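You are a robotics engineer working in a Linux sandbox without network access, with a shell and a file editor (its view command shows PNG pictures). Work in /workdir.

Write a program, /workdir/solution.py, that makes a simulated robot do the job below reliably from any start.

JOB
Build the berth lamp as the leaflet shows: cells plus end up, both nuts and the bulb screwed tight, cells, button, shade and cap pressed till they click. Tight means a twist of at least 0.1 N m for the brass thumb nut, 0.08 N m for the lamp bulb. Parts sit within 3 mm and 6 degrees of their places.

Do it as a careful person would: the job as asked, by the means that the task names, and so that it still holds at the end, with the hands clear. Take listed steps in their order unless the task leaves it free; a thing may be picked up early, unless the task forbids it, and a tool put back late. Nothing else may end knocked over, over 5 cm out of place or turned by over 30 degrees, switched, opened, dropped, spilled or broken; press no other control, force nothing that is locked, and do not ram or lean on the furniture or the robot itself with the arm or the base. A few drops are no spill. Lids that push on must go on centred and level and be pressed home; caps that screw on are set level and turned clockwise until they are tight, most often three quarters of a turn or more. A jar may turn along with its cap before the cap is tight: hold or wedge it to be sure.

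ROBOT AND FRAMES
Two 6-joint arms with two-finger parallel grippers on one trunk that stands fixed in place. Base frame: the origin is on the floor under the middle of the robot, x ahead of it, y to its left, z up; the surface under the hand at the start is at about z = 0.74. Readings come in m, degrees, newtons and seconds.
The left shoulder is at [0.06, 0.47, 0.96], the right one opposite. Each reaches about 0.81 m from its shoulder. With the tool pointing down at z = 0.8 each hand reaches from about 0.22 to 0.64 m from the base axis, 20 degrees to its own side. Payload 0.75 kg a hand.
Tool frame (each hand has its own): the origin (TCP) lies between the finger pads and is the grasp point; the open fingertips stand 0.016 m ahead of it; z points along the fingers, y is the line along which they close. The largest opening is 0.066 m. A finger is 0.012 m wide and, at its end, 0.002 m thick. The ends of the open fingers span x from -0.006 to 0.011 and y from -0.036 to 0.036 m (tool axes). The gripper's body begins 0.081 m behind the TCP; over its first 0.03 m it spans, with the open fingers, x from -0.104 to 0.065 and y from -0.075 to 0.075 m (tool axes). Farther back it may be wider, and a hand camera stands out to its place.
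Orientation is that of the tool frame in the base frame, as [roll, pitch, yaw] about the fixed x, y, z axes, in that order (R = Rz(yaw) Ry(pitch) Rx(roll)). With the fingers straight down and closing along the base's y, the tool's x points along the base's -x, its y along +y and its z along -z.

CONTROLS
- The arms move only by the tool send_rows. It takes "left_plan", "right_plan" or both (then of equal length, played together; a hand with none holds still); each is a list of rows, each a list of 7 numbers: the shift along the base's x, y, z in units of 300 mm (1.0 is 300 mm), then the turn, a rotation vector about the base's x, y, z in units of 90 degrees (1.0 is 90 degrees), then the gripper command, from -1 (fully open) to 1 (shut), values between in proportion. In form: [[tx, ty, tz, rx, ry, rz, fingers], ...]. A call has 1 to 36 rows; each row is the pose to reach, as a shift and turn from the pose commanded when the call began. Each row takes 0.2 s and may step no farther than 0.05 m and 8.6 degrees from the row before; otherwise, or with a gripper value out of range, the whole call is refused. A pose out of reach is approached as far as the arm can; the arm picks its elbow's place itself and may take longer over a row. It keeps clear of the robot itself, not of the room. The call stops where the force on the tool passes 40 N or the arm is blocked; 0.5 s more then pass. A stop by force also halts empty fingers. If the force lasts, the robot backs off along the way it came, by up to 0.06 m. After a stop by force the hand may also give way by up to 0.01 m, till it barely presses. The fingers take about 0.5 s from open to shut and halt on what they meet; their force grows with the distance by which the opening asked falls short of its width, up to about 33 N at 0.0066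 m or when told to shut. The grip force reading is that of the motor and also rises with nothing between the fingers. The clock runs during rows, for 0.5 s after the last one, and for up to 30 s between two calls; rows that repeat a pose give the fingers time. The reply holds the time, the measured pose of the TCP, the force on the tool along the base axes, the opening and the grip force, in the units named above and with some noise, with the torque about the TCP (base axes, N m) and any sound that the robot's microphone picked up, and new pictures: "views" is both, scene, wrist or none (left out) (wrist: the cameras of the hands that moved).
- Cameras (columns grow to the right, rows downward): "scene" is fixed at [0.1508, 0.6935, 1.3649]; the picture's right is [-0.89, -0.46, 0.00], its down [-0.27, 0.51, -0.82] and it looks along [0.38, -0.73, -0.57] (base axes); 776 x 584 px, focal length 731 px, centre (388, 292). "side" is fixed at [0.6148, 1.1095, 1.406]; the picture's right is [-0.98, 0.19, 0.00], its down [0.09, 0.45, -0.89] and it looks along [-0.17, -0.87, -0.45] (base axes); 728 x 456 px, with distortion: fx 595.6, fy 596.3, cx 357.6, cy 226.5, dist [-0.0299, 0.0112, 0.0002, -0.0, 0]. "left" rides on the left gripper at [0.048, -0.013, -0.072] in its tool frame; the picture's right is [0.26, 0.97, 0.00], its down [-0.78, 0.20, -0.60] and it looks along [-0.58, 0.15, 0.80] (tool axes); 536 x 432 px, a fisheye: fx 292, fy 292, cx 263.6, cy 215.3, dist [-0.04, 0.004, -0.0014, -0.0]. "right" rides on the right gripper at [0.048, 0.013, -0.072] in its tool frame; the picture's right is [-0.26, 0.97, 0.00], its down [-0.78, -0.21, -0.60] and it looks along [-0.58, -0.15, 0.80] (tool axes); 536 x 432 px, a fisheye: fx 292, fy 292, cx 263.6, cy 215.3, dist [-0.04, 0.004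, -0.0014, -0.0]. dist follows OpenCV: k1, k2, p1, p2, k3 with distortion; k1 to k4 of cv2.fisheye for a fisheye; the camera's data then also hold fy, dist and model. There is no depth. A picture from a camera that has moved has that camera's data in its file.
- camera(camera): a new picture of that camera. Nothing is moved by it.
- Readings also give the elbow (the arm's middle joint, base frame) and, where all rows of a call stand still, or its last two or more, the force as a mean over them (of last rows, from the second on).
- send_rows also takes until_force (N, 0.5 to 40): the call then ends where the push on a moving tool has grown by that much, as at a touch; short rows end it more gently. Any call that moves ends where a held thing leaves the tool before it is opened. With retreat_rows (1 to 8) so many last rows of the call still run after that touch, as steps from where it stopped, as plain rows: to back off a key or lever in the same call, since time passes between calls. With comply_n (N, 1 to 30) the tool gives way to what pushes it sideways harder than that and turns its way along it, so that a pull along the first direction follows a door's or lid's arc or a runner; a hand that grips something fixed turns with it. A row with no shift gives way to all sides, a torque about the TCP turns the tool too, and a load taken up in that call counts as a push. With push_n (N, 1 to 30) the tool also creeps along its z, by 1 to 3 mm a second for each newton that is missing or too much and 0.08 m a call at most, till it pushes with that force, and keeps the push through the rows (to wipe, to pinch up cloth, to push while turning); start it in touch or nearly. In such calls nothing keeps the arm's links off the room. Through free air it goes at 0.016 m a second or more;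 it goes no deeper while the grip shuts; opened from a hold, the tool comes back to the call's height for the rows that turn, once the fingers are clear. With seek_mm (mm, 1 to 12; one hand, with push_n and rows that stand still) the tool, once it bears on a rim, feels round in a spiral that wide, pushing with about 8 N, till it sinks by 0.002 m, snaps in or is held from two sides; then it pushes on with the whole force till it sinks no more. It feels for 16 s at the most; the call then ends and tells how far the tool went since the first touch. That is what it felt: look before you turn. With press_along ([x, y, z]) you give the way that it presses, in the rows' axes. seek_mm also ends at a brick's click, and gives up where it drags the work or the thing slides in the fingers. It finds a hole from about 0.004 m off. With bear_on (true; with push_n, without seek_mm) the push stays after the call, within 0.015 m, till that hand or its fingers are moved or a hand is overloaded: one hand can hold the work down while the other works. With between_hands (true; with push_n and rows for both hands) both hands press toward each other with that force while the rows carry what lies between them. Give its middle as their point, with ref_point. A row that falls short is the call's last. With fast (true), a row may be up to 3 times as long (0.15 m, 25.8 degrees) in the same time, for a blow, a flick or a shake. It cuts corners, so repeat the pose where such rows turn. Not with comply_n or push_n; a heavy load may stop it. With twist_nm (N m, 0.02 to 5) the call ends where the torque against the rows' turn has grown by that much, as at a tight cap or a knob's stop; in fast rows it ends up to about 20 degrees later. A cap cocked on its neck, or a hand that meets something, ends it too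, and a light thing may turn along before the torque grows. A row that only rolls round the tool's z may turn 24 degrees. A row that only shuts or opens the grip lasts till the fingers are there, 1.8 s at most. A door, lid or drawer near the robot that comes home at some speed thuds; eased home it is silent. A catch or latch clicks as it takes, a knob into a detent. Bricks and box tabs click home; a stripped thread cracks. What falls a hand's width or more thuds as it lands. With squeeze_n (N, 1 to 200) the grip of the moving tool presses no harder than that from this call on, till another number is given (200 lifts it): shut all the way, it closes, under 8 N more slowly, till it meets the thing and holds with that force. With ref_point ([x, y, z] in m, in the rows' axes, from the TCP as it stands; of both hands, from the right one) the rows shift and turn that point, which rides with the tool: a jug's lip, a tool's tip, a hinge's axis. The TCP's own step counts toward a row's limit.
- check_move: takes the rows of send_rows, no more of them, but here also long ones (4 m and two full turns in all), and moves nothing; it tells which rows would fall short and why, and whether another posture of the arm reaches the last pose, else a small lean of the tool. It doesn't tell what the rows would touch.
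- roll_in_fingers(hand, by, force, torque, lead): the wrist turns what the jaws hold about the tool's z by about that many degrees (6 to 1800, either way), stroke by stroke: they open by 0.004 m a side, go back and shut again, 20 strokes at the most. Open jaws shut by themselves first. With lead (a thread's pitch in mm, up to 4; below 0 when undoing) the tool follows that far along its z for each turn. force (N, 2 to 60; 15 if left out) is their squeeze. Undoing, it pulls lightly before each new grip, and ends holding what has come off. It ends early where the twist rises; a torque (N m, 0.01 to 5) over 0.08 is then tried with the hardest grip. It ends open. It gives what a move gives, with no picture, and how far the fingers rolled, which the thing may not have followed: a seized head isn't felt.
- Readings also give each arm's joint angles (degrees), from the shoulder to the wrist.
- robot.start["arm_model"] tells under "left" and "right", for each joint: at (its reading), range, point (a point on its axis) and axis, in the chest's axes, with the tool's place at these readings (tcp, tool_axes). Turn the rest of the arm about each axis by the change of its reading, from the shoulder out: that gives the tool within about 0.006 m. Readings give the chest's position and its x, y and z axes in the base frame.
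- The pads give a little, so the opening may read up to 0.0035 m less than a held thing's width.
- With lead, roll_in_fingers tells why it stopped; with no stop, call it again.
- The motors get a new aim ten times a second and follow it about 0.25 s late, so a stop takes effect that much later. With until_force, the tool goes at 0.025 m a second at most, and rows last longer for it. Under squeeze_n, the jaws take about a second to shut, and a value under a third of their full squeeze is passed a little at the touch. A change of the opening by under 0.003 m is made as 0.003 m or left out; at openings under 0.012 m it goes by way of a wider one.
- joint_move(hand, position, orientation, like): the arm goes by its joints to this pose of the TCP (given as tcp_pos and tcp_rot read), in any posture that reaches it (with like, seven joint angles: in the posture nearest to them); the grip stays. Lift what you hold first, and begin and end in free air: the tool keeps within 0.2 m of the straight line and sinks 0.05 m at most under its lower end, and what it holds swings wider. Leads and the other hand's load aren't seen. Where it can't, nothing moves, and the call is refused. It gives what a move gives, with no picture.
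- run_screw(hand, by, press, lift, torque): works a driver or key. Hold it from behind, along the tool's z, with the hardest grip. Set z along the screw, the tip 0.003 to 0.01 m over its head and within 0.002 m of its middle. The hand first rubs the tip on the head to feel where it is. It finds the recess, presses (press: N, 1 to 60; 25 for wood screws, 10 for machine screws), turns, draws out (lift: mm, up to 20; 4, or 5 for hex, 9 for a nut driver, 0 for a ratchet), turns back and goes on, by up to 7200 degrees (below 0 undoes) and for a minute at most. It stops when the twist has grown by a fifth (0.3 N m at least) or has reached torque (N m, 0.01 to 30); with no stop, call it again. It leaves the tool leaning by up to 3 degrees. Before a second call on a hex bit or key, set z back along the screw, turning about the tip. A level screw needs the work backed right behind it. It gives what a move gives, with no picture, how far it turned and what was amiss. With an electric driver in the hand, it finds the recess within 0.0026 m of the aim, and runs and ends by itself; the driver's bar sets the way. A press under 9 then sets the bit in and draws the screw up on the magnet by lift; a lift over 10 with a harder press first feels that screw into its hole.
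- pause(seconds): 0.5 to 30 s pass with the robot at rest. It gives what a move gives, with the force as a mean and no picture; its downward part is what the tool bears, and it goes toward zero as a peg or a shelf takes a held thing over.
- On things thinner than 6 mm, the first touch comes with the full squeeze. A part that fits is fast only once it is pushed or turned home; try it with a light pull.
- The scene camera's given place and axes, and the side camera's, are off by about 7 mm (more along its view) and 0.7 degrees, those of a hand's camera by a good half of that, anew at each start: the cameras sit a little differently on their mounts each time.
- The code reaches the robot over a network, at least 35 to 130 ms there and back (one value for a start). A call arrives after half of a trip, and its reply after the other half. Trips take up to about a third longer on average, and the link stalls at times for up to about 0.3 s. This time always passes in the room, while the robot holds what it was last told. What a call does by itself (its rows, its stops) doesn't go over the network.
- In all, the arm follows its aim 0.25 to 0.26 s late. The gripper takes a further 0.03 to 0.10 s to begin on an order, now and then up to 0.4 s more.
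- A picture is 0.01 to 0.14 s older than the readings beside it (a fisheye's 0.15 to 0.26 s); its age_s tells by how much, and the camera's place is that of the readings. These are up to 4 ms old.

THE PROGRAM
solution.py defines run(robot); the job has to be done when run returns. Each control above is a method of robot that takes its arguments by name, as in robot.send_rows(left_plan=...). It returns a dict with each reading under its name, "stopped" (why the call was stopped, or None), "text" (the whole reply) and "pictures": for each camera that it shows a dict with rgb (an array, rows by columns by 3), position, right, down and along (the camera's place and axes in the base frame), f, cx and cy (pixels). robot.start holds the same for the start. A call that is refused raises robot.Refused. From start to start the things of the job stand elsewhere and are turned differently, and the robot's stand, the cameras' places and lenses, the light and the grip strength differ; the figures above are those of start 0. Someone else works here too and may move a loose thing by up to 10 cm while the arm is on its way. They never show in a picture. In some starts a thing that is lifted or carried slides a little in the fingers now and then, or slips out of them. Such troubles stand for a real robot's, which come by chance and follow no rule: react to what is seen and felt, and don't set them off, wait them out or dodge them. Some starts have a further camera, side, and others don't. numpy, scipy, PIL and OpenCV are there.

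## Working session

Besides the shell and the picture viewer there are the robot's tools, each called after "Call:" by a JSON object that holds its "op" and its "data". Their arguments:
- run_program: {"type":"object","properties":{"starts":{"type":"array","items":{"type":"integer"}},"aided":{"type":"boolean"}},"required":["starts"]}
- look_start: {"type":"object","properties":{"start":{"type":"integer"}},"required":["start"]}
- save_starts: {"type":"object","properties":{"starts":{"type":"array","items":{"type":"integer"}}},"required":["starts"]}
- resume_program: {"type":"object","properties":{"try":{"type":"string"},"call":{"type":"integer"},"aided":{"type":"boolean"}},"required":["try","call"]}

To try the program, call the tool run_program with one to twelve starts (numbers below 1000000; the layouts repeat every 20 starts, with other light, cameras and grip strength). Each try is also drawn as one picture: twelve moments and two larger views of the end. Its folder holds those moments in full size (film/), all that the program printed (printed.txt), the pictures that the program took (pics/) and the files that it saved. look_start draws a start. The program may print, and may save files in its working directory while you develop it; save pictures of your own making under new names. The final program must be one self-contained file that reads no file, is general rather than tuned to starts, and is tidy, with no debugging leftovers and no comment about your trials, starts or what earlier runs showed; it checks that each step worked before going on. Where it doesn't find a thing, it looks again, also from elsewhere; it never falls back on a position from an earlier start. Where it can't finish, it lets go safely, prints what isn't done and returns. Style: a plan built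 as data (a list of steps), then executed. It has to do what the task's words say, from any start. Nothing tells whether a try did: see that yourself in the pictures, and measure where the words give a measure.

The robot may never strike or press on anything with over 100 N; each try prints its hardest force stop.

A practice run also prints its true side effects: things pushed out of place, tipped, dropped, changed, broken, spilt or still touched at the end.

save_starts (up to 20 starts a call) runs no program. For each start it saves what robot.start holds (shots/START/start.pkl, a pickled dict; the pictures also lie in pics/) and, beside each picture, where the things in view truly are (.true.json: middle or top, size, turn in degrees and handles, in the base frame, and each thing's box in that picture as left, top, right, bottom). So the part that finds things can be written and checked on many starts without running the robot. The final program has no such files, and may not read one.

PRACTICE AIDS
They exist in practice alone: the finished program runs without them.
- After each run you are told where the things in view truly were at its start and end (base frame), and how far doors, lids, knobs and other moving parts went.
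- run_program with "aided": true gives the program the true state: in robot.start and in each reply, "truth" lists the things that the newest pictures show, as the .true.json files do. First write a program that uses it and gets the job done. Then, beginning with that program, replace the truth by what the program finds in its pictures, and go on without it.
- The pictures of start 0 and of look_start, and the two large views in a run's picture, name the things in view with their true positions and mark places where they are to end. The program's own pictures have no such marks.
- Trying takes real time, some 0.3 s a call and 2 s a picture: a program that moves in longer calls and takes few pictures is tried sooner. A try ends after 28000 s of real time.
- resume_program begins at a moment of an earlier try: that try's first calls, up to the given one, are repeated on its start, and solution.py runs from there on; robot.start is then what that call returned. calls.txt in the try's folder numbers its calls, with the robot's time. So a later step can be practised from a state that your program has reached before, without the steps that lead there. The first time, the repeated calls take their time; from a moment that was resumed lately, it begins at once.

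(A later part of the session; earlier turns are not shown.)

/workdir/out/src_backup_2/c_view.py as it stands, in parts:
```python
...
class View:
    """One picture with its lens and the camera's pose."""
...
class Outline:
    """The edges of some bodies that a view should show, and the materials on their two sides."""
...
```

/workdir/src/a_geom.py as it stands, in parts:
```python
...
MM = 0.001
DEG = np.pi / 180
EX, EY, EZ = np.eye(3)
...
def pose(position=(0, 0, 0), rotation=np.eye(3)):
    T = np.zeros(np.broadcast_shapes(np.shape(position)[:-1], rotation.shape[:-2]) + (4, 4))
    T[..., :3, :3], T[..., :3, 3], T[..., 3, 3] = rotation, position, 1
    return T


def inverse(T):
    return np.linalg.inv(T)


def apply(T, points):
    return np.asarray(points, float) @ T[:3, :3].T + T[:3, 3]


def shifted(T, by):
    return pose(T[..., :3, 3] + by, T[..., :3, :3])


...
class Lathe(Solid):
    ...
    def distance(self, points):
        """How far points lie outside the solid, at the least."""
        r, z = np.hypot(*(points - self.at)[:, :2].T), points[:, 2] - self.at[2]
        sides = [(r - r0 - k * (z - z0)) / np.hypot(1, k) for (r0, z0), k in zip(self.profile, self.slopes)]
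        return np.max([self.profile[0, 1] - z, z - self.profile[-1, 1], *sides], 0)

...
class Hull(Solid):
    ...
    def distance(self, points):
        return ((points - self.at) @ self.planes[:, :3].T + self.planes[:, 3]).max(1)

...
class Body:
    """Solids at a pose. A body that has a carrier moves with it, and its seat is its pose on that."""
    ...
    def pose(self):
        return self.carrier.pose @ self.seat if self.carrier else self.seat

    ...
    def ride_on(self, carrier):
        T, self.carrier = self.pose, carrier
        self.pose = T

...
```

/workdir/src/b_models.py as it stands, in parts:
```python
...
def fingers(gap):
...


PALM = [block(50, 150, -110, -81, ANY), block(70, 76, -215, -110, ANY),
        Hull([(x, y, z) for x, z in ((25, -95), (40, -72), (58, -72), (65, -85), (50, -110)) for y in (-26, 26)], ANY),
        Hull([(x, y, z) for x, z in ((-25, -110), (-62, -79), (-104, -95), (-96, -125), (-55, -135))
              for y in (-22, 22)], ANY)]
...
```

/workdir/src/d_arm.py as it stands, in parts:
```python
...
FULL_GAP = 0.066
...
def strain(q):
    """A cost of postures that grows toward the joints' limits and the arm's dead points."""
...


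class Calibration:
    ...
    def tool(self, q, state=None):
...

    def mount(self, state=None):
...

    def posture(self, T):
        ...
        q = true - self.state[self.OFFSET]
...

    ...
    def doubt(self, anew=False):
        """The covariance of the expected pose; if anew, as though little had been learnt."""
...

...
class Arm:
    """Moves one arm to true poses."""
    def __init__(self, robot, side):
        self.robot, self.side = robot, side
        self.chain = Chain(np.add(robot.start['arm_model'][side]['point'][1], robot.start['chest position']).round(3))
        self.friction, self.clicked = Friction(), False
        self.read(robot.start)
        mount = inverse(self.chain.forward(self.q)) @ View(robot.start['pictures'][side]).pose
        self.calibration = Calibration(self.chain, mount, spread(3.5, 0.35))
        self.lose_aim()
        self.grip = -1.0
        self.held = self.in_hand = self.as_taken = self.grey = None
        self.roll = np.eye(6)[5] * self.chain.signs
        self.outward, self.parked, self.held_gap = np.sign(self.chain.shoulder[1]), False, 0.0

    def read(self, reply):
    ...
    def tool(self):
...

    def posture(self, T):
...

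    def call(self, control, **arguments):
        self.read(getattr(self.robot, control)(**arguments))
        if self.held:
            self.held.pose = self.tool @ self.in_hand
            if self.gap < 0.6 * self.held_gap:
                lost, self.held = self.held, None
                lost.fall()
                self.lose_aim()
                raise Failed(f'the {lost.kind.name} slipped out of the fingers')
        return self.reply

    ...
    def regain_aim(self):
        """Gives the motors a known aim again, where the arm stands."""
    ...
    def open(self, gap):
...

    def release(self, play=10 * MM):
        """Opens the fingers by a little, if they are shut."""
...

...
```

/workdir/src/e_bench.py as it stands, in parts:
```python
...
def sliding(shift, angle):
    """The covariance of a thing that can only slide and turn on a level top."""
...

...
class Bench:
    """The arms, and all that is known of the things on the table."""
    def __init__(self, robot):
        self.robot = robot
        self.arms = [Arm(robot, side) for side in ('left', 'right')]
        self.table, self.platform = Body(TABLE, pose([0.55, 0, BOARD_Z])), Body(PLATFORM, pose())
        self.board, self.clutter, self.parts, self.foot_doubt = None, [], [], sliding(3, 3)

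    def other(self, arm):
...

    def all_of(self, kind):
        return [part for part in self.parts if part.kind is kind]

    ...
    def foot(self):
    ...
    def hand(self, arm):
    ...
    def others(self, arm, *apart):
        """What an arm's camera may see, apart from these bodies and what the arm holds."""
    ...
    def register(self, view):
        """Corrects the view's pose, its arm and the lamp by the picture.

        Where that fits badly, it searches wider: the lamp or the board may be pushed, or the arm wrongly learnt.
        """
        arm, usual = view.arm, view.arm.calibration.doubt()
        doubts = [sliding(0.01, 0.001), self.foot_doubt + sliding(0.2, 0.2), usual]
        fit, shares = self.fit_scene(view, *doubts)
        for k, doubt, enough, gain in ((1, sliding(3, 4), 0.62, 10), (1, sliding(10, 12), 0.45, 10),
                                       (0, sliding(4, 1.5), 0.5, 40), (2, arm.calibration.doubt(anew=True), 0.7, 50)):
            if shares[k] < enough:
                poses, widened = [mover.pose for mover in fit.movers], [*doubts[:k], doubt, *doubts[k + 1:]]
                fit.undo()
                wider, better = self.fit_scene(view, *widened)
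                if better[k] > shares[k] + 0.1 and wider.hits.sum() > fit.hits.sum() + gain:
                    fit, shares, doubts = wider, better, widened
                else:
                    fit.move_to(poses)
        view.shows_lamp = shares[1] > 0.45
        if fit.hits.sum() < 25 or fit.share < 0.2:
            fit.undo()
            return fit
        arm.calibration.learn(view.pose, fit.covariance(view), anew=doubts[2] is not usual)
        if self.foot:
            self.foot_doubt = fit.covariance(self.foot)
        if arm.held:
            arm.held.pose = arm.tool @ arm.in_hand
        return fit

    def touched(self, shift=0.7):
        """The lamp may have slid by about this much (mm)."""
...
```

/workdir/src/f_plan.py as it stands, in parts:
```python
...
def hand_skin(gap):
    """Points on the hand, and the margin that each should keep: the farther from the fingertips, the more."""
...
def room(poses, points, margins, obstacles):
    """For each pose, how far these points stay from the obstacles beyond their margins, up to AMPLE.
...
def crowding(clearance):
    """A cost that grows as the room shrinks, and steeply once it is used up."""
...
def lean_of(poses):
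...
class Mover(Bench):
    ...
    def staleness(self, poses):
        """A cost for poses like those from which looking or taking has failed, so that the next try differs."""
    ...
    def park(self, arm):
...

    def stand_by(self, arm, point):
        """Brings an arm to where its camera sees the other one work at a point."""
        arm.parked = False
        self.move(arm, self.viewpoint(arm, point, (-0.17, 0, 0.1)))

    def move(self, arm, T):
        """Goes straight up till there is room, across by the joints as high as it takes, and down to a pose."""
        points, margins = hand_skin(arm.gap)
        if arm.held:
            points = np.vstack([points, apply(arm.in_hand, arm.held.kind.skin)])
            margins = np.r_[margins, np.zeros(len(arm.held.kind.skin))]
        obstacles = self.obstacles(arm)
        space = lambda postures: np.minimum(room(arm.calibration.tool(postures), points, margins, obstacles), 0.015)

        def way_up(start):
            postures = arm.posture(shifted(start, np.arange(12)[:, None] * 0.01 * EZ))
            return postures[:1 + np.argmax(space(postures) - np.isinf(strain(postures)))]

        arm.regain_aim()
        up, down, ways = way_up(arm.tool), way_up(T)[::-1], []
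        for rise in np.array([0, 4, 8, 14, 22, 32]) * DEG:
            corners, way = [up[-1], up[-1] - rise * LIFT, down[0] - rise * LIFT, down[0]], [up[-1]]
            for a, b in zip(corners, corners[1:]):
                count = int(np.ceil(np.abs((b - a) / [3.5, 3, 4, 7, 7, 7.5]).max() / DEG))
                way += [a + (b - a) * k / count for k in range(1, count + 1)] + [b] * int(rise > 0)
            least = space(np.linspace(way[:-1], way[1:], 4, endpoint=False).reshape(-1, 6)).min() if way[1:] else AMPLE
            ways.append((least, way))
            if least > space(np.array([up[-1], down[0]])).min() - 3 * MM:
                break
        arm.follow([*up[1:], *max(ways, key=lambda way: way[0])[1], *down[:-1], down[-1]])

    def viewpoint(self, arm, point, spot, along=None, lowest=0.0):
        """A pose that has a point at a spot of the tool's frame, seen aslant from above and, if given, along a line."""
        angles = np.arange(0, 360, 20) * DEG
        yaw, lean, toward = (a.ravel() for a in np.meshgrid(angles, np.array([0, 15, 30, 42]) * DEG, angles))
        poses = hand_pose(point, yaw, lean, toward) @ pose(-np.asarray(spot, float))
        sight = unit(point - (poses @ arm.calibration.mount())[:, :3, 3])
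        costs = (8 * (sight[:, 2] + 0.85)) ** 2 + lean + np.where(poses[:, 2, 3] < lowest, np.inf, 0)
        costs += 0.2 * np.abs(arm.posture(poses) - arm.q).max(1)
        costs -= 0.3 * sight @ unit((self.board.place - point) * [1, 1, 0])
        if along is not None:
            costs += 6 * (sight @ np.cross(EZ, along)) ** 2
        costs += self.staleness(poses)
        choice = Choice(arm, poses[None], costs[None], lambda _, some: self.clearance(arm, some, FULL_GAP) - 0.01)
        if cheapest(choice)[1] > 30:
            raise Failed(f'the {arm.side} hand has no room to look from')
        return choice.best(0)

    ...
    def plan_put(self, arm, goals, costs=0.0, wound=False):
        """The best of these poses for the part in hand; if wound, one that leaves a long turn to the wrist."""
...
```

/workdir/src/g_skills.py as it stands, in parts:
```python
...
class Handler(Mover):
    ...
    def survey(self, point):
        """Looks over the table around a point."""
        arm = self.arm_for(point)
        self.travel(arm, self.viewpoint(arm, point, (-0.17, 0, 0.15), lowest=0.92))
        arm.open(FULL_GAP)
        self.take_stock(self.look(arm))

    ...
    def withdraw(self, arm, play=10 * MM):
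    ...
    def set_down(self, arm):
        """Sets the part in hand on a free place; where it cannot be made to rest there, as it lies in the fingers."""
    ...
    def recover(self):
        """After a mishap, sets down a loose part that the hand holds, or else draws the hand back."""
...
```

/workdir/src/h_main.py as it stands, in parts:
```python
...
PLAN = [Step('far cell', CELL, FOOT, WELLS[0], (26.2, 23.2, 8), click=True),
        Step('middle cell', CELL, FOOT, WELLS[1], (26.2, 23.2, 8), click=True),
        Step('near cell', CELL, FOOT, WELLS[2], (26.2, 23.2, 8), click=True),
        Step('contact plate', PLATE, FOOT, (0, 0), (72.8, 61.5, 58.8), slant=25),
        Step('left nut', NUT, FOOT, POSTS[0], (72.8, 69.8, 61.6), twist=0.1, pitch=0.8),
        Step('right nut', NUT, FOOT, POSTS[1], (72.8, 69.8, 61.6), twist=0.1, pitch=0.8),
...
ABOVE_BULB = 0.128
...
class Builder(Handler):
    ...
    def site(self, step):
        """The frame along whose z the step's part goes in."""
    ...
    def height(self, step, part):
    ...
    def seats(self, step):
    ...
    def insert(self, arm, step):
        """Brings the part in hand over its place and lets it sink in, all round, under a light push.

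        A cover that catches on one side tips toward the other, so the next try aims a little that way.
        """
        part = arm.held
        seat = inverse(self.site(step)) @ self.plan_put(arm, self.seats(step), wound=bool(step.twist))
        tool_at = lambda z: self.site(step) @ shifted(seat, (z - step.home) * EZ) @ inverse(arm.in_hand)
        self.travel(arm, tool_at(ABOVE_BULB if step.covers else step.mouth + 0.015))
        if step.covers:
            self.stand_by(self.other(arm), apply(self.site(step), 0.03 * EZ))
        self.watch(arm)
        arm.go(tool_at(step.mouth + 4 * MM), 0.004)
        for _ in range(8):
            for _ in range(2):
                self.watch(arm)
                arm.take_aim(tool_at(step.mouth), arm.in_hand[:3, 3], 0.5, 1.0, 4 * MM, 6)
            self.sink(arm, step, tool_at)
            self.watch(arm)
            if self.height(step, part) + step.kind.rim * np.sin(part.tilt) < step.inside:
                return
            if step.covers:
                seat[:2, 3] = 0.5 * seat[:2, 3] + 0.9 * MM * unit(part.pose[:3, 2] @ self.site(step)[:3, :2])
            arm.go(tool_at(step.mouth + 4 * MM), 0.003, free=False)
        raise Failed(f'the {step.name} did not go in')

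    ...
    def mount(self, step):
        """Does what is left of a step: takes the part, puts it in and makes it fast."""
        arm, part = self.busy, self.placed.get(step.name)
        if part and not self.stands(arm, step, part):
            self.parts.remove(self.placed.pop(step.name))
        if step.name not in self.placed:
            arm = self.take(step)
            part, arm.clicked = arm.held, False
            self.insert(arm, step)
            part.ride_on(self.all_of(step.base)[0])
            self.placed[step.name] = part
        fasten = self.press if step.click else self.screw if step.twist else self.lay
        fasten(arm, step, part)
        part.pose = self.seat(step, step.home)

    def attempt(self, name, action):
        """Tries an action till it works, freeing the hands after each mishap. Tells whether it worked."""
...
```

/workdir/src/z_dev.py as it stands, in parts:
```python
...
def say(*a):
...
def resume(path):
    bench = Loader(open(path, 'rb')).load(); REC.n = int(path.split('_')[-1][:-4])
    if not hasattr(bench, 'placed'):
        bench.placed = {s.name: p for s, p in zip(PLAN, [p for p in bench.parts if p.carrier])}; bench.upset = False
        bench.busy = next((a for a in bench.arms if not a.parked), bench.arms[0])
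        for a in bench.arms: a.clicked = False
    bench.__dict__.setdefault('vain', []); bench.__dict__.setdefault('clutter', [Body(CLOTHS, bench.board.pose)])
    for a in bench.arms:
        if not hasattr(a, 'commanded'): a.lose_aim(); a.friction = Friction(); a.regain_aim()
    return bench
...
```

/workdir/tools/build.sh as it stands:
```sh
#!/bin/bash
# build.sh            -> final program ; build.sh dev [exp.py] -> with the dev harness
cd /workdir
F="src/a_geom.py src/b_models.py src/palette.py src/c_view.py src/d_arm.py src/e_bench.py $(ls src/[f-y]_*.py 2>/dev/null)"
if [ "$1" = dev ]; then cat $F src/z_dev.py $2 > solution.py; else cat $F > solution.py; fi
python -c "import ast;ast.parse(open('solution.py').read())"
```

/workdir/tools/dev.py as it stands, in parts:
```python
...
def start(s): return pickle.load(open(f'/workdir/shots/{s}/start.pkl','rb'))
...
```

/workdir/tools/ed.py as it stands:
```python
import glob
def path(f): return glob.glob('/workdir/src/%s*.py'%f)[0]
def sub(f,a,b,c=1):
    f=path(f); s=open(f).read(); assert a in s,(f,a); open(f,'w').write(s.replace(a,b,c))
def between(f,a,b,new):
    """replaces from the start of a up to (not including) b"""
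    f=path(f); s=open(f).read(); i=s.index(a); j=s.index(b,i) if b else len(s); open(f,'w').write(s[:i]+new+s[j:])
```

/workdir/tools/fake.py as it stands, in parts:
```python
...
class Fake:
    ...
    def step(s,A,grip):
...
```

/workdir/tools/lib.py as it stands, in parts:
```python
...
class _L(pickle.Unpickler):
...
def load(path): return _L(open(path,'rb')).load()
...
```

```bash
cd /workdir; export OPENBLAS_NUM_THREADS=1; cat > /tmp/e.py <<'E'
exec(open('/workdir/tools/ed.py').read())
sub('e','''(0, sliding(4, 1.5), 0.5, 40), (2, arm.calibration.doubt(anew=True), 0.7, 50)):''',
        '''(0, sliding(4, 1.5), 0.4, 60), (2, arm.calibration.doubt(True), 0.55, 120)):''')
between('f','    def stand_by(','    def move(','''    def stand_by(self, arm, point, T):
        """Brings an arm to where its camera sees a point, and where the other hand can come down to a pose."""
        arm.parked = False
        self.move(arm, self.viewpoint(arm, point, (-0.185, 0, 0.1), shunned=[(Body(PALM, T), 0.025)]))

''')
sub('f','along=None, lowest=0.0):','along=None, lowest=0.0, shunned=()):')
sub('f','        costs += self.staleness(poses)\n','        costs += self.staleness(poses) + crowding(room(poses, *hand_skin(FULL_GAP), shunned))\n')
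sub('h','apply(self.site(step), 0.03 * EZ))','apply(self.site(step), 0.03 * EZ), tool_at(step.home))')
sub('h','''            self.placed[step.name] = part
''','''            self.placed[step.name] = part
            self.park(self.other(arm))
''')
E
python /tmp/e.py; cat > /tmp/o.py <<'E'
exec(open('/workdir/tools/lib.py').read())
import re,time
for run in sorted(glob.glob('runs/02[78]_start*')+glob.glob('runs/030_start*')):
    D=open(run+'/detail.txt').read(); m=re.findall(r'\[(\d+) \d+s\] CHECKPOINT taken shade',D)
    if not m: continue
    n0=int(m[-1]); b=load(run+'/state_%d.pkl'%n0); w=[a for a in b.arms if a.held][0]; o=b.other(w); step=PLAN[8]
    seat = inverse(b.site(step)) @ b.plan_put(w, b.seats(step))
    tool_at = lambda z: b.site(step) @ shifted(seat, (z - step.home) * EZ) @ inverse(w.in_hand)
    w.q=w.posture(tool_at(ABOVE_BULB)); w.held.pose=w.tool@w.in_hand; t=time.time()
    T=b.viewpoint(o,apply(b.site(step),0.03*EZ),(-0.185,0,0.1),shunned=[(Body(PALM,tool_at(step.home)),0.025)]); t=time.time()-t
    ds=[Body(PALM,tool_at(z)).distance(apply(T,hand_skin(FULL_GAP)[0]),0.2).min()/MM for z in np.linspace(step.home,ABOVE_BULB,8)]
    o.q=o.posture(T); w.q=w.posture(tool_at(step.home)); w.held.pose=w.tool@w.in_hand
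    v=View(start(0)['pictures'][o.side]); v.pose=T@o.calibration.mount(); v.riders=[Body(fingers(o.gap),inverse(o.calibration.mount()))]
    ol=Outline(v,[b.foot,w.held],b.others(o,b.foot,w.held),6.0)
    print(run[5:],'min %.0f'%min(ds),'gap %.0f'%(o.gap/MM),'standby',(T[:3,3]-b.foot.place)/MM,'eye',(v.eye-b.foot.place)/MM,'lean %.0f strain %.1f'%(lean_of(T)/DEG,strain(o.q)),np.bincount(ol.owner),'%.1fs'%t)
E
python /tmp/o.py
```

```text
027_start45 min 37 gap 27 standby [ 22.15 182.05 132.66] eye [ 34.31 225.32 196.83] lean 30 strain 0.0 [167  41] 0.2s
027_start48 min 37 gap 26 standby [ 22.32 181.95 132.66] eye [ 41.81 229.18 210.31] lean 30 strain 0.0 [166  46] 0.1s
027_start50 min 38 gap 26 standby [-41.45 178.71 132.66] eye [-41.5  226.47 206.14] lean 30 strain 0.0 [166  37] 0.1s
027_start52 min 38 gap 27 standby [113.34 142.64 134.91] eye [139.56 175.32 213.61] lean 15 strain 0.0 [137  74] 0.1s
027_start55 min 37 gap 27 standby [ 83.18 163.46 132.66] eye [117.63 201.36 207.4 ] lean 30 strain 0.3 [172  43] 0.1s
028_start61 min 27 gap 27 standby [ -1.69 160.04 166.21] eye [ 18.84 197.68 241.07] lean 42 strain 0.1 [180  39] 0.1s
028_start62 min 30 gap 27 standby [ 26.71 160.63 162.85] eye [ 46.13 192.15 245.01] lean 30 strain 0.1 [164  68] 0.1s
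028_start63 min 35 gap 27 standby [ 57.58 172.81 134.91] eye [ 76.18 218.23 214.22] lean 15 strain 0.0 [150  86] 0.1s
028_start66 min 39 gap 27 standby [ 22.35 182.   132.66] eye [ 38.93 227.55 204.49] lean 30 strain 0.0 [171  45] 0.1s
028_start71 min 38 gap 26 standby [ 57.54 172.86 134.91] eye [ 70.64 210.94 206.69] lean 15 strain 0.0 [145  87] 0.1s
028_start75 min 46 gap 27 standby [-83.87 167.08 125.81] eye [-87.24 228.13 197.55] lean 42 strain 0.0 [188  31] 0.1s
028_start76 min 26 gap 27 standby [ 53.14 150.95 166.21] eye [ 86.75 173.79 239.92] lean 42 strain 0.6 [180  41] 0.1s
028_start79 min 27 gap 27 standby [ -53.19 -151.27  166.21] eye [ -83.35 -176.71  240.32] lean 42 strain 0.8 [189  36] 0.1s
030_start60 min 30 gap 27 standby [-139.37   78.49  166.21] eye [-161.57  113.42  239.33] lean 42 strain 0.1 [179  38] 0.1s
030_start64 min 33 gap 27 standby [ 57.67 172.78 134.91] eye [ 72.41 217.37 216.46] lean 15 strain 0.0 [137  78] 0.1s
030_start67 min 34 gap 26 standby [ 57.68 172.67 134.9 ] eye [ 75.81 216.85 210.09] lean 15 strain 0.0 [155  82] 0.1s
030_start69 min 33 gap 26 standby [ 57.67 172.72 134.91] eye [ 67.87 216.64 205.95] lean 15 strain 0.0 [135  73] 0.1s
030_start73 min 36 gap 27 standby [ 57.48 172.75 134.91] eye [ 72.68 211.12 203.01] lean 15 strain 0.0 [160  86] 0.1s
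030_start74 min 40 gap 27 standby [-41.55 178.61 132.66] eye [-38.73 233.43 208.88] lean 30 strain 0.0 [176  46] 0.1s
030_start77 min 31 gap 27 standby [ 26.56 160.6  162.85] eye [ 41.17 192.28 244.68] lean 30 strain 0.0 [150  48] 0.1s
030_start78 min 32 gap 26 standby [ 57.7  172.79 134.91] eye [ 77.02 217.52 206.92] lean 15 strain 0.0 [162  82] 0.1s
030_start83 min 40 gap 27 standby [ 56.47 149.82 166.21] eye [ 40.36 203.48 226.47] lean 42 strain 0.6 [72 99] 0.1s
030_start88 min 40 gap 27 standby [ 22.35 181.96 132.66] eye [ 40.03 229.09 206.71] lean 30 strain 0.0 [168  45] 0.1s
030_start90 min 29 gap 27 standby [ -1.7  159.95 166.21] eye [ 20.1  193.92 238.15] lean 42 strain 0.1 [188  41] 0.1s
030_start95 min 40 gap 26 standby [-100.03  153.71  132.66] eye [-115.41  201.75  198.69] lean 30 strain 0.0 [185  61] 0.1s
```

```bash
cd /workdir; export OPENBLAS_NUM_THREADS=1; cat > /tmp/e.py <<'E'
exec(open('/workdir/tools/ed.py').read())
between('f','    def stand_by(','    def move(','''    def stand_by(self, arm, point, T):
        """Brings an arm to see a point from its own side, leaving room for the other hand to come down to a pose."""
        aside = lambda poses: (poses[:, 1, 3] - point[1]) * arm.outward > 0.11
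        clear = lambda poses: room(poses, *hand_skin(FULL_GAP), [(Body(PALM, T), 0.022)]) > 0
        arm.parked = False
        self.move(arm, self.viewpoint(arm, point, (-0.185, 0, 0.1), allowed=lambda poses: aside(poses) & clear(poses)))

''')
sub('f','along=None, lowest=0.0, shunned=()):','along=None, allowed=lambda poses: True):')
sub('f','self.staleness(poses) + crowding(room(poses, *hand_skin(FULL_GAP), shunned))\n','self.staleness(poses)\n')
sub('f','np.where(poses[:, 2, 3] < lowest, np.inf, 0)','np.where(allowed(poses), 0, np.inf)')
sub('g','lowest=0.92)','allowed=lambda poses: poses[:, 2, 3] > 0.92)')
E
python /tmp/e.py; sed -i 's/T=b.viewpoint(o,apply(b.site(step),0.03\*EZ).*; t=time/b.move=lambda a,P:globals().update(T=P); b.stand_by(o,apply(b.site(step),0.03*EZ),tool_at(step.home)); t=time/' /tmp/o.py; python /tmp/o.py
```

```text
027_start45 min 28 gap 27 standby [ -1.86 160.08 166.21] eye [ 13.35 193.36 235.48] lean 42 strain 0.1 [187  35] 0.2s
027_start48 min 28 gap 26 standby [ -1.69 159.97 166.21] eye [ 22.5  196.85 248.03] lean 42 strain 0.2 [173  35] 0.1s
027_start50 min 28 gap 26 standby [-56.49 149.85 166.21] eye [-48.72 189.34 244.05] lean 42 strain 0.0 [176  34] 0.1s
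027_start52 min 38 gap 27 standby [113.34 142.64 134.91] eye [139.56 175.32 213.61] lean 15 strain 0.0 [137  74] 0.1s
027_start55 min 29 gap 27 standby [-53.06 151.02 166.21] eye [-106.52  184.27  231.37] lean 42 strain 0.0 [ 54 100] 0.1s
028_start61 min 29 gap 27 standby [-29.97 160.04 162.85] eye [-25.45 197.68 240.35] lean 30 strain 0.0 [165  64] 0.1s
028_start62 min 30 gap 27 standby [ 26.71 160.63 162.85] eye [ 46.13 192.15 245.01] lean 30 strain 0.1 [164  68] 0.1s
028_start63 min 29 gap 27 standby [ -1.73 160.06 166.21] eye [ 24.39 199.77 246.47] lean 42 strain 0.2 [176  40] 0.2s
028_start66 min 28 gap 27 standby [ -1.65 160.03 166.21] eye [ 18.89 195.45 242.57] lean 42 strain 0.4 [179  36] 0.1s
028_start71 min 27 gap 26 standby [-56.44 149.83 166.21] eye [-45.91 186.91 238.93] lean 42 strain 0.0 [187  39] 0.1s
028_start75 min 46 gap 27 standby [-83.87 167.08 125.81] eye [-87.24 228.13 197.55] lean 42 strain 0.0 [188  31] 0.1s
028_start76 min 26 gap 27 standby [ 53.14 150.95 166.21] eye [ 86.75 173.79 239.92] lean 42 strain 0.6 [180  41] 0.1s
028_start79 min 29 gap 27 standby [-53.19 151.09 166.21] eye [-103.83  183.12  225.02] lean 42 strain 0.0 [ 48 116] 0.1s
030_start60 min 32 gap 27 standby [  2.12 160.18 166.21] eye [-32.09 208.57 225.76] lean 42 strain 0.1 [ 54 100] 0.1s
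030_start64 min 29 gap 27 standby [ -1.63 160.03 166.21] eye [ 23.22 196.47 249.34] lean 42 strain 0.2 [172  34] 0.1s
030_start67 min 28 gap 26 standby [ -1.62 159.92 166.21] eye [ 22.89 198.74 242.53] lean 42 strain 0.1 [183  41] 0.1s
030_start69 min 28 gap 26 standby [ -1.63 159.97 166.21] eye [ 15.46 193.94 241.26] lean 42 strain 0.1 [174  32] 0.1s
030_start73 min 36 gap 27 standby [ 57.48 172.75 134.91] eye [ 72.68 211.12 203.01] lean 15 strain 0.0 [160  86] 0.1s
030_start74 min 28 gap 27 standby [ -1.91 160.04 166.21] eye [ 22.9  200.85 247.08] lean 42 strain 0.2 [174  38] 0.1s
030_start77 min 31 gap 27 standby [ 26.56 160.6  162.85] eye [ 41.17 192.28 244.68] lean 30 strain 0.0 [150  48] 0.1s
030_start78 min 28 gap 26 standby [ -1.6  160.04 166.21] eye [ 21.99 200.32 239.57] lean 42 strain 0.1 [187  45] 0.1s
030_start83 min 28 gap 27 standby [-83.13 140.15 162.85] eye [-89.18 176.07 236.63] lean 30 strain 0.0 [177  74] 0.1s
030_start88 min 28 gap 27 standby [ -1.65 159.99 166.21] eye [ 20.03 196.85 244.87] lean 42 strain 0.2 [176  35] 0.1s
030_start90 min 29 gap 27 standby [ -1.7  159.95 166.21] eye [ 20.1  193.92 238.15] lean 42 strain 0.1 [188  41] 0.1s
030_start95 min 28 gap 26 standby [-101.5   123.8   166.21] eye [-155.6   138.91  227.43] lean 42 strain 0.0 [70 95] 0.1s
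```

```bash
cd /workdir; export OPENBLAS_NUM_THREADS=1; sed -i 's/o.q=o.posture(T);/o.q=o.posture(T); o.gap=FULL_GAP;/' /tmp/o.py; python /tmp/o.py | cut -c1-14,100-
```

```text
027_start45 mi0.1 [208 144] 0.2s
027_start48 mi0.2 [190 129] 0.1s
027_start50 mi0.0 [191 132] 0.1s
027_start52 mi0.0 [202  96] 0.1s
027_start55 miin 0.0 [191 142] 0.1s
028_start61 mi0.0 [194 137] 0.1s
028_start62 mi0.1 [195 127] 0.1s
028_start63 mi0.2 [189 137] 0.1s
028_start66 mi0.4 [198 131] 0.1s
028_start71 mi0.0 [198 133] 0.1s
028_start75 mi0.0 [205 125] 0.1s
028_start76 mi0.6 [200 118] 0.1s
028_start79 miin 0.0 [198 148] 0.2s
030_start60 mi0.1 [197 143] 0.1s
030_start64 mi0.2 [190 128] 0.1s
030_start67 mi0.1 [195 138] 0.1s
030_start69 mi0.1 [198 125] 0.1s
030_start73 mi0.0 [216 104] 0.1s
030_start74 mi0.2 [188 151] 0.1s
030_start77 mi0.0 [193 142] 0.1s
030_start78 mi0.1 [196 137] 0.1s
030_start83 mi0.0 [197 167] 0.1s
030_start88 mi0.2 [194 127] 0.1s
030_start90 mi0.1 [203 142] 0.1s
030_start95 mitrain 0.0 [191 139] 0.1s
```

```bash
cd /workdir; export OPENBLAS_NUM_THREADS=1; grep -n "other(" src/*.py tools/fake*.py | cut -c1-170; sed -n 1,30p src/a_geom.py; cat exp/e17.py
```

```text
src/e_bench.py:124:    def other(self, arm):
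src/e_bench.py:145:        bodies = [*self.ground(), *self.parts, self.hand(self.other(arm))]
src/f_plan.py:141:        for arm in (self.other(self.busy), self.busy):
src/f_plan.py:146:        self.park(self.other(arm))
src/h_main.py:72:        other = self.other(arm)
src/h_main.py:89:            self.stand_by(self.other(arm), apply(self.site(step), 0.03 * EZ), tool_at(step.home))
src/h_main.py:240:            self.park(self.other(arm))
"""Builds the berth lamp with two arms, guided by pictures and by touch.

Every part has a solid model. Fitting the models' edges to the pictures tells where the
parts are, and also where the hands truly are, which the motors report only roughly.
"""
import copy
import functools
import itertools

import cv2
import numpy as np
from scipy.linalg import block_diag
from scipy.spatial import ConvexHull
from scipy.spatial.transform import Rotation

MM = 0.001
DEG = np.pi / 180
EX, EY, EZ = np.eye(3)


# ---------------------------------------------------------------- poses

def unit(v):
    v = np.asarray(v, float)
    return v / (np.linalg.norm(v, axis=-1, keepdims=True) + 1e-12)


def norm(v):
    return float(np.linalg.norm(v))



def experiment(robot):
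    b = resume('/workdir/runs/028_start63/state_888.pkl')
    step = PLAN[8]; arm = [a for a in b.arms if a.held][0]
    for k in range(12):
        n = REC.n
        try:
            b.insert(arm, step); say('in', k, REC.n - n)
        except Failed as e:
            say('failed', e)
        arm.go(shifted(arm.tool, 0.03 * EZ), 0.005, free=False)
```

```bash
cd /workdir; grep -n "partner\|contextlib" src/*.py | head; grep -n "def stand_by" -A8 src/f_plan.py; grep -n "def recover" -A13 src/g_skills.py; grep -n "def mount" -A18 src/h_main.py
```

```text
150:    def stand_by(self, arm, point, T):
151-        """Brings an arm to see a point from its own side, leaving room for the other hand to come down to a pose."""
152-        aside = lambda poses: (poses[:, 1, 3] - point[1]) * arm.outward > 0.11
153-        clear = lambda poses: room(poses, *hand_skin(FULL_GAP), [(Body(PALM, T), 0.022)]) > 0
154-        arm.parked = False
155-        self.move(arm, self.viewpoint(arm, point, (-0.185, 0, 0.1), allowed=lambda poses: aside(poses) & clear(poses)))
156-
157-    def move(self, arm, T):
158-        """Goes straight up till there is room, across by the joints as high as it takes, and down to a pose."""
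181:    def recover(self):
182-        """After a mishap, sets down a loose part that the hand holds, or else draws the hand back."""
183-        if self.upset:
184-            self.touched(1.5)
185-            if self.busy.held and not self.busy.held.carrier:
186-                self.set_down(self.busy)
187-            else:
188-                self.busy.release()
189-                self.busy.regain_aim()
190-                self.withdraw(self.busy)
191-            self.upset = False
192-
193-    def lamp_place(self):
194-        """Where the left elbow is as much bent over the right post as the right one is over the bulb."""
229:    def mount(self, step):
230-        """Does what is left of a step: takes the part, puts it in and makes it fast."""
231-        arm, part = self.busy, self.placed.get(step.name)
232-        if part and not self.stands(arm, step, part):
233-            self.parts.remove(self.placed.pop(step.name))
234-        if step.name not in self.placed:
235-            arm = self.take(step)
236-            part, arm.clicked = arm.held, False
237-            self.insert(arm, step)
238-            part.ride_on(self.all_of(step.base)[0])
239-            self.placed[step.name] = part
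240-            self.park(self.other(arm))
241-        fasten = self.press if step.click else self.screw if step.twist else self.lay
242-        fasten(arm, step, part)
243-        part.pose = self.seat(step, step.home)
244-
245-    def attempt(self, name, action):
246-        """Tries an action till it works, freeing the hands after each mishap. Tells whether it worked."""
247-        for _ in range(TRIES):
```

```bash
cd /workdir; export OPENBLAS_NUM_THREADS=1; cat > /tmp/e.py <<'E'
exec(open('/workdir/tools/ed.py').read())
sub('a','import copy\n','import contextlib\nimport copy\n')
between('e','    def other(self, arm):','    def all_of','')
sub('e','self.hand(self.other(arm))','self.hand(arm.partner)')
sub('e','''        self.arms = [Arm(robot, side) for side in ('left', 'right')]
''','''        self.arms = left, right = [Arm(robot, side) for side in ('left', 'right')]
        left.partner, right.partner = right, left
''')
sub('f','(self.other(self.busy), self.busy)','(self.busy.partner, self.busy)')
sub('f','self.park(self.other(arm))','self.park(arm.partner)')
sub('f','''        arm.parked = False
        self.move(arm, self.viewpoint(arm, point, (-0.185''','''        arm.parked = False
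        arm.open(FULL_GAP)
        self.move(arm, self.viewpoint(arm, point, (-0.185''')
sub('h','other = self.other(arm)','other = arm.partner')
sub('h','self.stand_by(self.other(arm),','self.stand_by(arm.partner,')
sub('h','self.park(self.other(arm))','self.park(arm.partner)')
sub('h','''            self.parts.remove(self.placed.pop(step.name))
''','''            self.parts.remove(self.placed.pop(step.name))
        elif part and step.click and self.height(step, part) > step.inside:
            self.placed.pop(step.name).ride_on(None)
''')
sub('h','''        """Does what is left of a step: takes the part, puts it in and makes it fast."""''',
'''        """Does what is left of a step: takes the part, also one that is caught at the mouth, and makes it fast."""''')
sub('d','''        self.held = self.in_hand = self.as_taken = self.grey = None''','''        self.partner = self.held = self.in_hand = self.as_taken = self.grey = None''')
sub('d','''        self.read(getattr(self.robot, control)(**arguments))
''','''        """Works a control. Both arms are read, for an idle one creeps."""
        self.read(getattr(self.robot, control)(**arguments))
        self.partner.read(self.reply)
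''')
between('g','    def recover(self):','    def lamp_place','''    def recover(self):
        """After a mishap, sets down a loose part that the hand holds, or else draws the hand back as far as it can."""
        if self.upset:
            arm = self.busy
            self.touched(1.5)
            with contextlib.suppress(Failed):
                self.park(arm.partner)
            if arm.held and not arm.held.carrier:
                self.set_down(arm)
            else:
                arm.release()
                with contextlib.suppress(Failed):
                    arm.regain_aim()
                    self.withdraw(arm)
            self.upset = False

''')
sub('z','''    bench.__dict__.setdefault('vain', [])''','''    bench.arms[0].partner, bench.arms[1].partner = bench.arms[::-1]
    for a in bench.arms: a.read(REC.start)
    bench.__dict__.setdefault('vain', [])''')
E
python /tmp/e.py; cat >> tools/lib.py <<'E'

_load0=_L.load
def _load(s):
    o=_load0(s)
    if hasattr(o,'arms'): o.arms[0].partner,o.arms[1].partner=o.arms[::-1]
    return o
_L.load=_load
Bench.other=lambda s,a:a.partner
E
awk 'length>120{print FILENAME": "FNR}' src/[a-y]*.py; tools/build.sh dev; (python tools/fake.py 18 > /tmp/a.txt 2>&1 & python tools/fake.py 3 > /tmp/b.txt 2>&1; wait); tail -n 18 /tmp/a.txt /tmp/b.txt | cut -c1-160
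```

```text
==> /tmp/a.txt <==
[74 131s] foot [335.8   28.75 740.  ] [(533, 30, 0, 0)]
[105 169s] far cell 8.0
[159 253s] middle cell 8.0
[214 336s] near cell 8.0
[243 371s] contact plate 58.8
[340 508s]    twist 0.23
[343 512s] left nut 61.6
[456 670s]    twist 0.23
[459 674s] right nut 61.6
[555 822s]    twist 0.22
[558 826s] bulb 4.8
[589 873s] button 17.5
[623 929s] shade 18.0
[654 973s] cap 116.0
The lamp is built.
fake time 979, pictures 121, real 141

==> /tmp/b.txt <==
[78 141s] foot [337.29   8.88 740.  ] [(533, -20, 0, 0)]
[111 192s] far cell 8.0
[161 268s] middle cell 8.0
[214 352s] near cell 8.0
[225] While fitting the contact plate: the fingers missed the contact plate.
[239] While fitting the contact plate: the fingers missed the contact plate.
[272 431s] contact plate 58.8
[368 570s]    twist 0.24
[371 574s] left nut 61.6
[485 741s]    twist 0.24
[488 745s] right nut 61.6
[585 900s]    twist 0.23
[588 904s] bulb 4.8
[618 948s] button 17.5
[673 1038s] shade 18.0
[703 1081s] cap 116.0
The lamp is built.
fake time 1087, pictures 130, real 127
```

```bash
cd /workdir; export OPENBLAS_NUM_THREADS=1; (python tools/reall.py runs/030_start{64,67,73,74,88,90} > /tmp/a.txt 2>&1 &  python tools/reall.py runs/028_start{71,75,76} runs/027_start{55,48,50} > /tmp/b.txt 2>&1; wait); cat /tmp/a.txt /tmp/b.txt;  python tools/reseq.py runs/030_start60 110 16 | grep left
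```

```text
runs/030_start64 152 looks 27s
  706 right 0.73 125.0 171 0.0 0 [False] [-0.02  0.01 -0.04  0.   -0.01  0.01] board [ 1.75  0.42 -0.14]
runs/030_start67 125 looks 23s
  932 left 0.83 85.0 99 145.0 178 [False] [ 0.3  -0.8   0.05 -0.04  0.04  0.03] board [-1.92  3.27 -0.17]
runs/030_start73 138 looks 28s
runs/030_start74 122 looks 23s
runs/030_start88 142 looks 26s
runs/030_start90 148 looks 26s
runs/028_start71 132 looks 24s
runs/028_start75 148 looks 27s
runs/028_start76 149 looks 31s
  61 right 0.74 49.0 119 475.0 591 [True] [-0.42 -0.78  6.72  0.92  2.28  0.2 ] board [ 0. -0.  0.]
  68 right 0.76 38.0 81 426.0 528 [True] [-1.56 -0.63  6.93  0.79  2.39  0.21] board [ 0. -0.  0.]
  79 right 0.76 44.0 150 504.0 573 [True] [ 2.91 -1.95  1.83  0.7   2.12  0.37] board [-0. -0. -0.]
  81 right 0.83 30.0 80 564.0 638 [True] [ 1.48 -0.42  1.75  0.57  2.28  0.31] board [ 0.  0. -0.]
runs/027_start55 152 looks 30s
runs/027_start48 138 looks 25s
runs/027_start50 149 looks 25s
21 left 0.64 438 [True] [ -6.35 -10.94  10.16  -1.64  -1.5    1.94] base [27.9  9.4 10.9 -0.1  0.2  0. ] board [ 0. -0. -0.] 0.9s
29 left 0.56 316 [False] [-14.76  -1.61  -0.57  -0.99   0.57  -2.4 ] base [16.6  7.8 31.8 -0.   1.3 -1.3] board [0. 0. 0.] 0.3s
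32 left 0.66 95 [False] [-4.41  0.74 -1.42 -0.41  0.36 -0.61] base [12.9  7.7 29.5 -0.5  1.6 -0.6] board [0. 0. 0.] 0.2s
41 left 0.77 667 [True] [-2.56  0.29 -7.8   0.17 -3.63  0.09] base [-0.6  9.9 19.9 -0.5  1.4  0.5] board [ 0.  0. -0.] 0.8s
44 left 0.21 22 [] [ 0.05 -0.    0.06 -0.    0.05 -0.01] base [-0.6  9.9 19.9 -0.5  1.4  0.5] board [0. 0. 0.] 0.5s
53 left 0.76 660 [False] [ 0.02  0.36 -0.34  0.05 -0.11  0.09] base [-1.6 10.1 18.7 -0.5  1.4  0.6] board [ 0. -0. -0.] 0.1s
56 left 0.65 90 [False] [ 6.27 -2.93  5.48 -1.41 -1.23 -0.9 ] base [ 2.7 13.1  9.7  0.1  0.9  0.6] board [-0. -0.  0.] 0.1s
63 left 0.72 87 [False] [-0.46 -1.69  1.29 -0.62  0.15 -0.2 ] base [ 2.7 12.8  8.1 -0.   0.8  0.6] board [ 0.  0. -0.] 0.1s
66 left 0.43 31 [False] [ 0.64 -1.99  2.07 -2.41 -0.52  0.3 ] base [ 1.4 15.3  6.4 -0.1  0.8  1.2] board [-0.  0. -0.] 0.2s
105 left 0.82 557 [False] [-0.93 -2.16 -0.52 -0.28  0.19 -0.13] base [ 3.2 13.1  5.6 -0.4  0.7  1.2] board [ 0.  0. -0.] 0.1s
108 left 0.87 369 [False] [ 0.12  0.51 -0.88  0.23  0.05  0.04] base [ 3.4 13.8  4.5 -0.3  0.7  1.2] board [ 0. -0.  0.] 0.1s
```

```bash
cd /workdir; grep -n -B8 "FAILED" out/fake3/detail.txt | cut -c1-170 | head -24; python - <<'E'
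import glob,re,collections
c=collections.Counter()
for f in glob.glob('runs/02[78]_start*/printed.txt')+glob.glob('runs/030_start*/printed.txt'):
    if 'start60' in f or 'start83' in f or 'start78' in f: continue
    for m in re.findall(r'While (.*)',open(f).read()): c[m]+=1
for k,v in c.most_common(): print(v,k)
E
```

```text
159-[214 352s] CHECKPOINT done near cell
160-[217 356s]    look left share 1.00 board 130/130 lamp 0/0 corr [ 0.05 -0.16 -0.07 -0.02 -0.01 -0.01] foot [337.68   8.76 740.1 ] 0.5
161-[217 356s] inspect contact plate True [597.53 145.87 760.57] tilt 0 moved [-0.08  0.02  0.12]
162-[217 356s] plan contact plate [597.53 145.87 760.57] tilt 0 left cost 0.4 lean 20
163-[220 359s]    look left share 0.98 board 51/52 lamp 0/0 corr [ 0.05 -0.05  0.05 -0.01 -0.01  0.  ] foot [337.68   8.76 740.1 ] 0.5
164-[220 359s]    confirm True [ 0.04 -0.03 -0.05  0.08  0.04  0.06]
165-[223 363s]    aim True tries 1 [ 0.06 -0.15  0.   -0.06  0.06 -0.01]
166-[224 365s]    landed [-0.47  0.2  -2.  ]
167:[225 365s] FAILED the fingers missed the contact plate
168-[231 374s]    look left share 0.98 board 250/254 lamp 0/0 corr [-0.05 -0.   -0.   -0.02 -0.01 -0.  ] foot [337.68   8.76 740.1 ] 0.5
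169-[231 374s] inspect contact plate True [597.56 146.26 760.55] tilt 0 moved [-0.01  0.43  0.04]
170-[231 374s] plan contact plate [597.56 146.26 760.55] tilt 0 left cost 0.6 lean 25
171-[234 380s]    look left share 0.99 board 211/213 lamp 0/0 corr [-0.01  0.03 -0.09  0.01 -0.01 -0.03] foot [337.68   8.76 740.1 ] 0.5
172-[234 380s]    confirm True [-0.02 -0.07 -0.09 -0.08  0.06 -0.17]
173-[237 384s]    aim True tries 1 [ 0.79 -0.28  0.    0.23  0.13 -0.02]
174-[238 386s]    landed [ 0.83 -0.25 -0.14]
175:[239 386s] FAILED the fingers missed the contact plate
13 fitting the shade: the shade did not click.
10 fitting the right nut: there is no room to take the thumb nut.
2 bringing the foot within reach: the cell is no longer where it was.
2 fitting the left nut: the thumb nut slipped out of the fingers.
2 bringing the foot within reach: the lamp foot did not come along.
2 fitting the middle cell: the hand met something above the cell.
1 fitting the left nut: the hand met something above the thumb nut.
1 fitting the left nut: the thumb nut is no longer where it was.
1 fitting the near cell: the cell slipped out of the fingers.
1 fitting the button: the button is no longer where it was.
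1 fitting the shade: the lamp shade slipped out of the fingers.
1 fitting the contact plate: the hand met something above the contact plate.
1 fitting the near cell: the cell is no longer where it was.
1 fitting the right nut: the hand met something above the thumb nut.
```

```bash
cd /workdir; export OPENBLAS_NUM_THREADS=1; python - <<'E'
exec(open('/workdir/tools/lib.py').read())
LK=load('runs/030_start78/looks.pkl'); open('out/state_1001.pkl','wb').write(LK[1002][0])
b=load('out/state_1001.pkl'); print(list(b.placed),[(a.parked,a.held,a.grip) for a in b.arms],b.busy.side)
E
cat > exp/e18.py <<'E'


def experiment(robot):
    b = resume('/workdir/out/state_1001.pkl')
    b.upset = True
    for step in PLAN[8:]:
        say(step.name, b.attempt(step.name, functools.partial(b.mount, step)))
    b.attempt('away', b.stand_clear)
E
tools/build.sh dev exp/e18.py; sed -n 1000,1003p runs/030_start78/calls.txt | cut -c1-150
```

```text
['far cell', 'middle cell', 'near cell', 'contact plate', 'left nut', 'right nut', 'bulb', 'button', 'shade'] [(False, None, 0.1969696969696969), (False, None, -0.5545454545454547)] right
1000 1629.7 s send_rows
1001 1631.3 s send_rows
1002 1631.3 s camera
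1003 1634.1 s send_rows
```

Call:
{"op": "resume_program", "data": {"try": "runs/030_start78", "call": 1001}}

```text
start 78: the program ran to its end; ended at 2365 s after 441 calls; force stops 16, the hardest at 48 N; side effects: lamp top is still touched; picture: runs/031_start78/film.png
truly, at the start (base frame, m): contact plate middle [0.593, 0.19, 0.76], turned -78.0 degrees; green cell middle [0.517, 0.236, 0.759], turned -60.0 degrees; green cell middle [0.473, 0.19, 0.78], turned -90.0 degrees; green cell middle [0.497, 0.143, 0.759], turned -7.0 degrees; brass thumb nut middle [0.523, 0.313, 0.761], turned -67.0 degrees; brass thumb nut middle [0.625, 0.318, 0.761], turned -40.0 degrees; lamp bulb middle [0.407, -0.085, 0.753], turned -175.0 degrees; dimmer button middle [0.377, -0.033, 0.748], turned 174.0 degrees; lamp shade middle [0.572, -0.118, 0.815], turned -169.0 degrees; shade cap middle [0.464, -0.283, 0.758], turned 69.0 degrees; lamp foot middle [0.533, 0.03, 0.789], turned -90.0 degrees; lamp parts board middle [0.553, 0.03, 0.753], turned -90.0 degrees
truly, at the end (base frame, m): contact plate middle [0.332, 0.009, 0.808], turned -93.0 degrees; green cell middle [0.305, 0.012, 0.773], turned -83.0 degrees; green cell middle [0.357, 0.009, 0.773], turned -92.0 degrees; green cell middle [0.331, 0.01, 0.773], turned -81.0 degrees; brass thumb nut middle [0.333, 0.05, 0.814], turned -15.0 degrees; brass thumb nut middle [0.329, -0.03, 0.814], turned 85.0 degrees; lamp bulb middle [0.332, 0.009, 0.831], turned -119.0 degrees; dimmer button middle [0.254, 0.014, 0.766], turned 22.0 degrees; lamp shade middle [0.331, 0.01, 0.825], turned 149.0 degrees; shade cap middle [0.332, 0.01, 0.904], turned 175.0 degrees; lamp foot middle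 [0.316, 0.011, 0.777], turned -93.0 degrees; lamp parts board middle [0.553, 0.03, 0.753], turned -90.0 degrees; red t-shirt middle [0.676, 0.487, 0.784], its own corners (two of the hem, then the upper outer ends) [[0.77, 0.496, 0.743], [0.666, 0.468, 0.742], [0.757, 0.616, 0.752], [0.745, 0.428, 0.741]], the middle of its top edge [0.566, 0.52, 0.745], 12% lying open
[1019] While shade: the shade did not click.
[1039] While shade: the shade did not click.
[1063] While shade: the shade did not click.
[1083] While shade: the shade did not click.
[1100] While shade: the shade did not click.
[1124] While shade: the shade did not click.
[1144] While shade: the shade did not click.
[1165] While shade: the shade did not click.
[1186] While shade: the shade did not click.
[1202] While shade: the shade did not click.
[1202 1924s] shade False
[1442] While cap: the cap did not go in.
[1442] While cap: the shade cap cannot be brought to its place with this grip.
[1442] While cap: the shade cap cannot be brought to its place with this grip.
[1442] While cap: the shade cap cannot be brought to its place with this grip.
[1442] While cap: the shade cap cannot be brought to its place with this grip.
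[1442] While cap: the shade cap cannot be brought to its place with this grip.
[1442] While cap: the shade cap cannot be brought to its place with this grip.
[1442] While cap: the shade cap cannot be brought to its place with this grip.
[1442] While cap: the shade cap cannot be brought to its place with this grip.
[1442] While cap: the shade cap cannot be brought to its place with this grip.
[1442 2365s] cap False
[1442] While away: the shade cap cannot be brought to its place with this grip.
[1442] While away: the shade cap cannot be brought to its place with this grip.
[1442] While away: the shade cap cannot be brought to its place with this grip.
[1442] While away: the shade cap cannot be brought to its place with this grip.
[1442] While away: the shade cap cannot be brought to its place with this grip.
[1442] While away: the shade cap cannot be brought to its place with this grip.
[1442] While away: the shade cap cannot be brought to its place with this grip.
[1442] While away: the shade cap cannot be brought to its place with this grip.
[1442] While away: the shade cap cannot be brought to its place with this grip.
[1442] While away: the shade cap cannot be brought to its place with this grip.
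```

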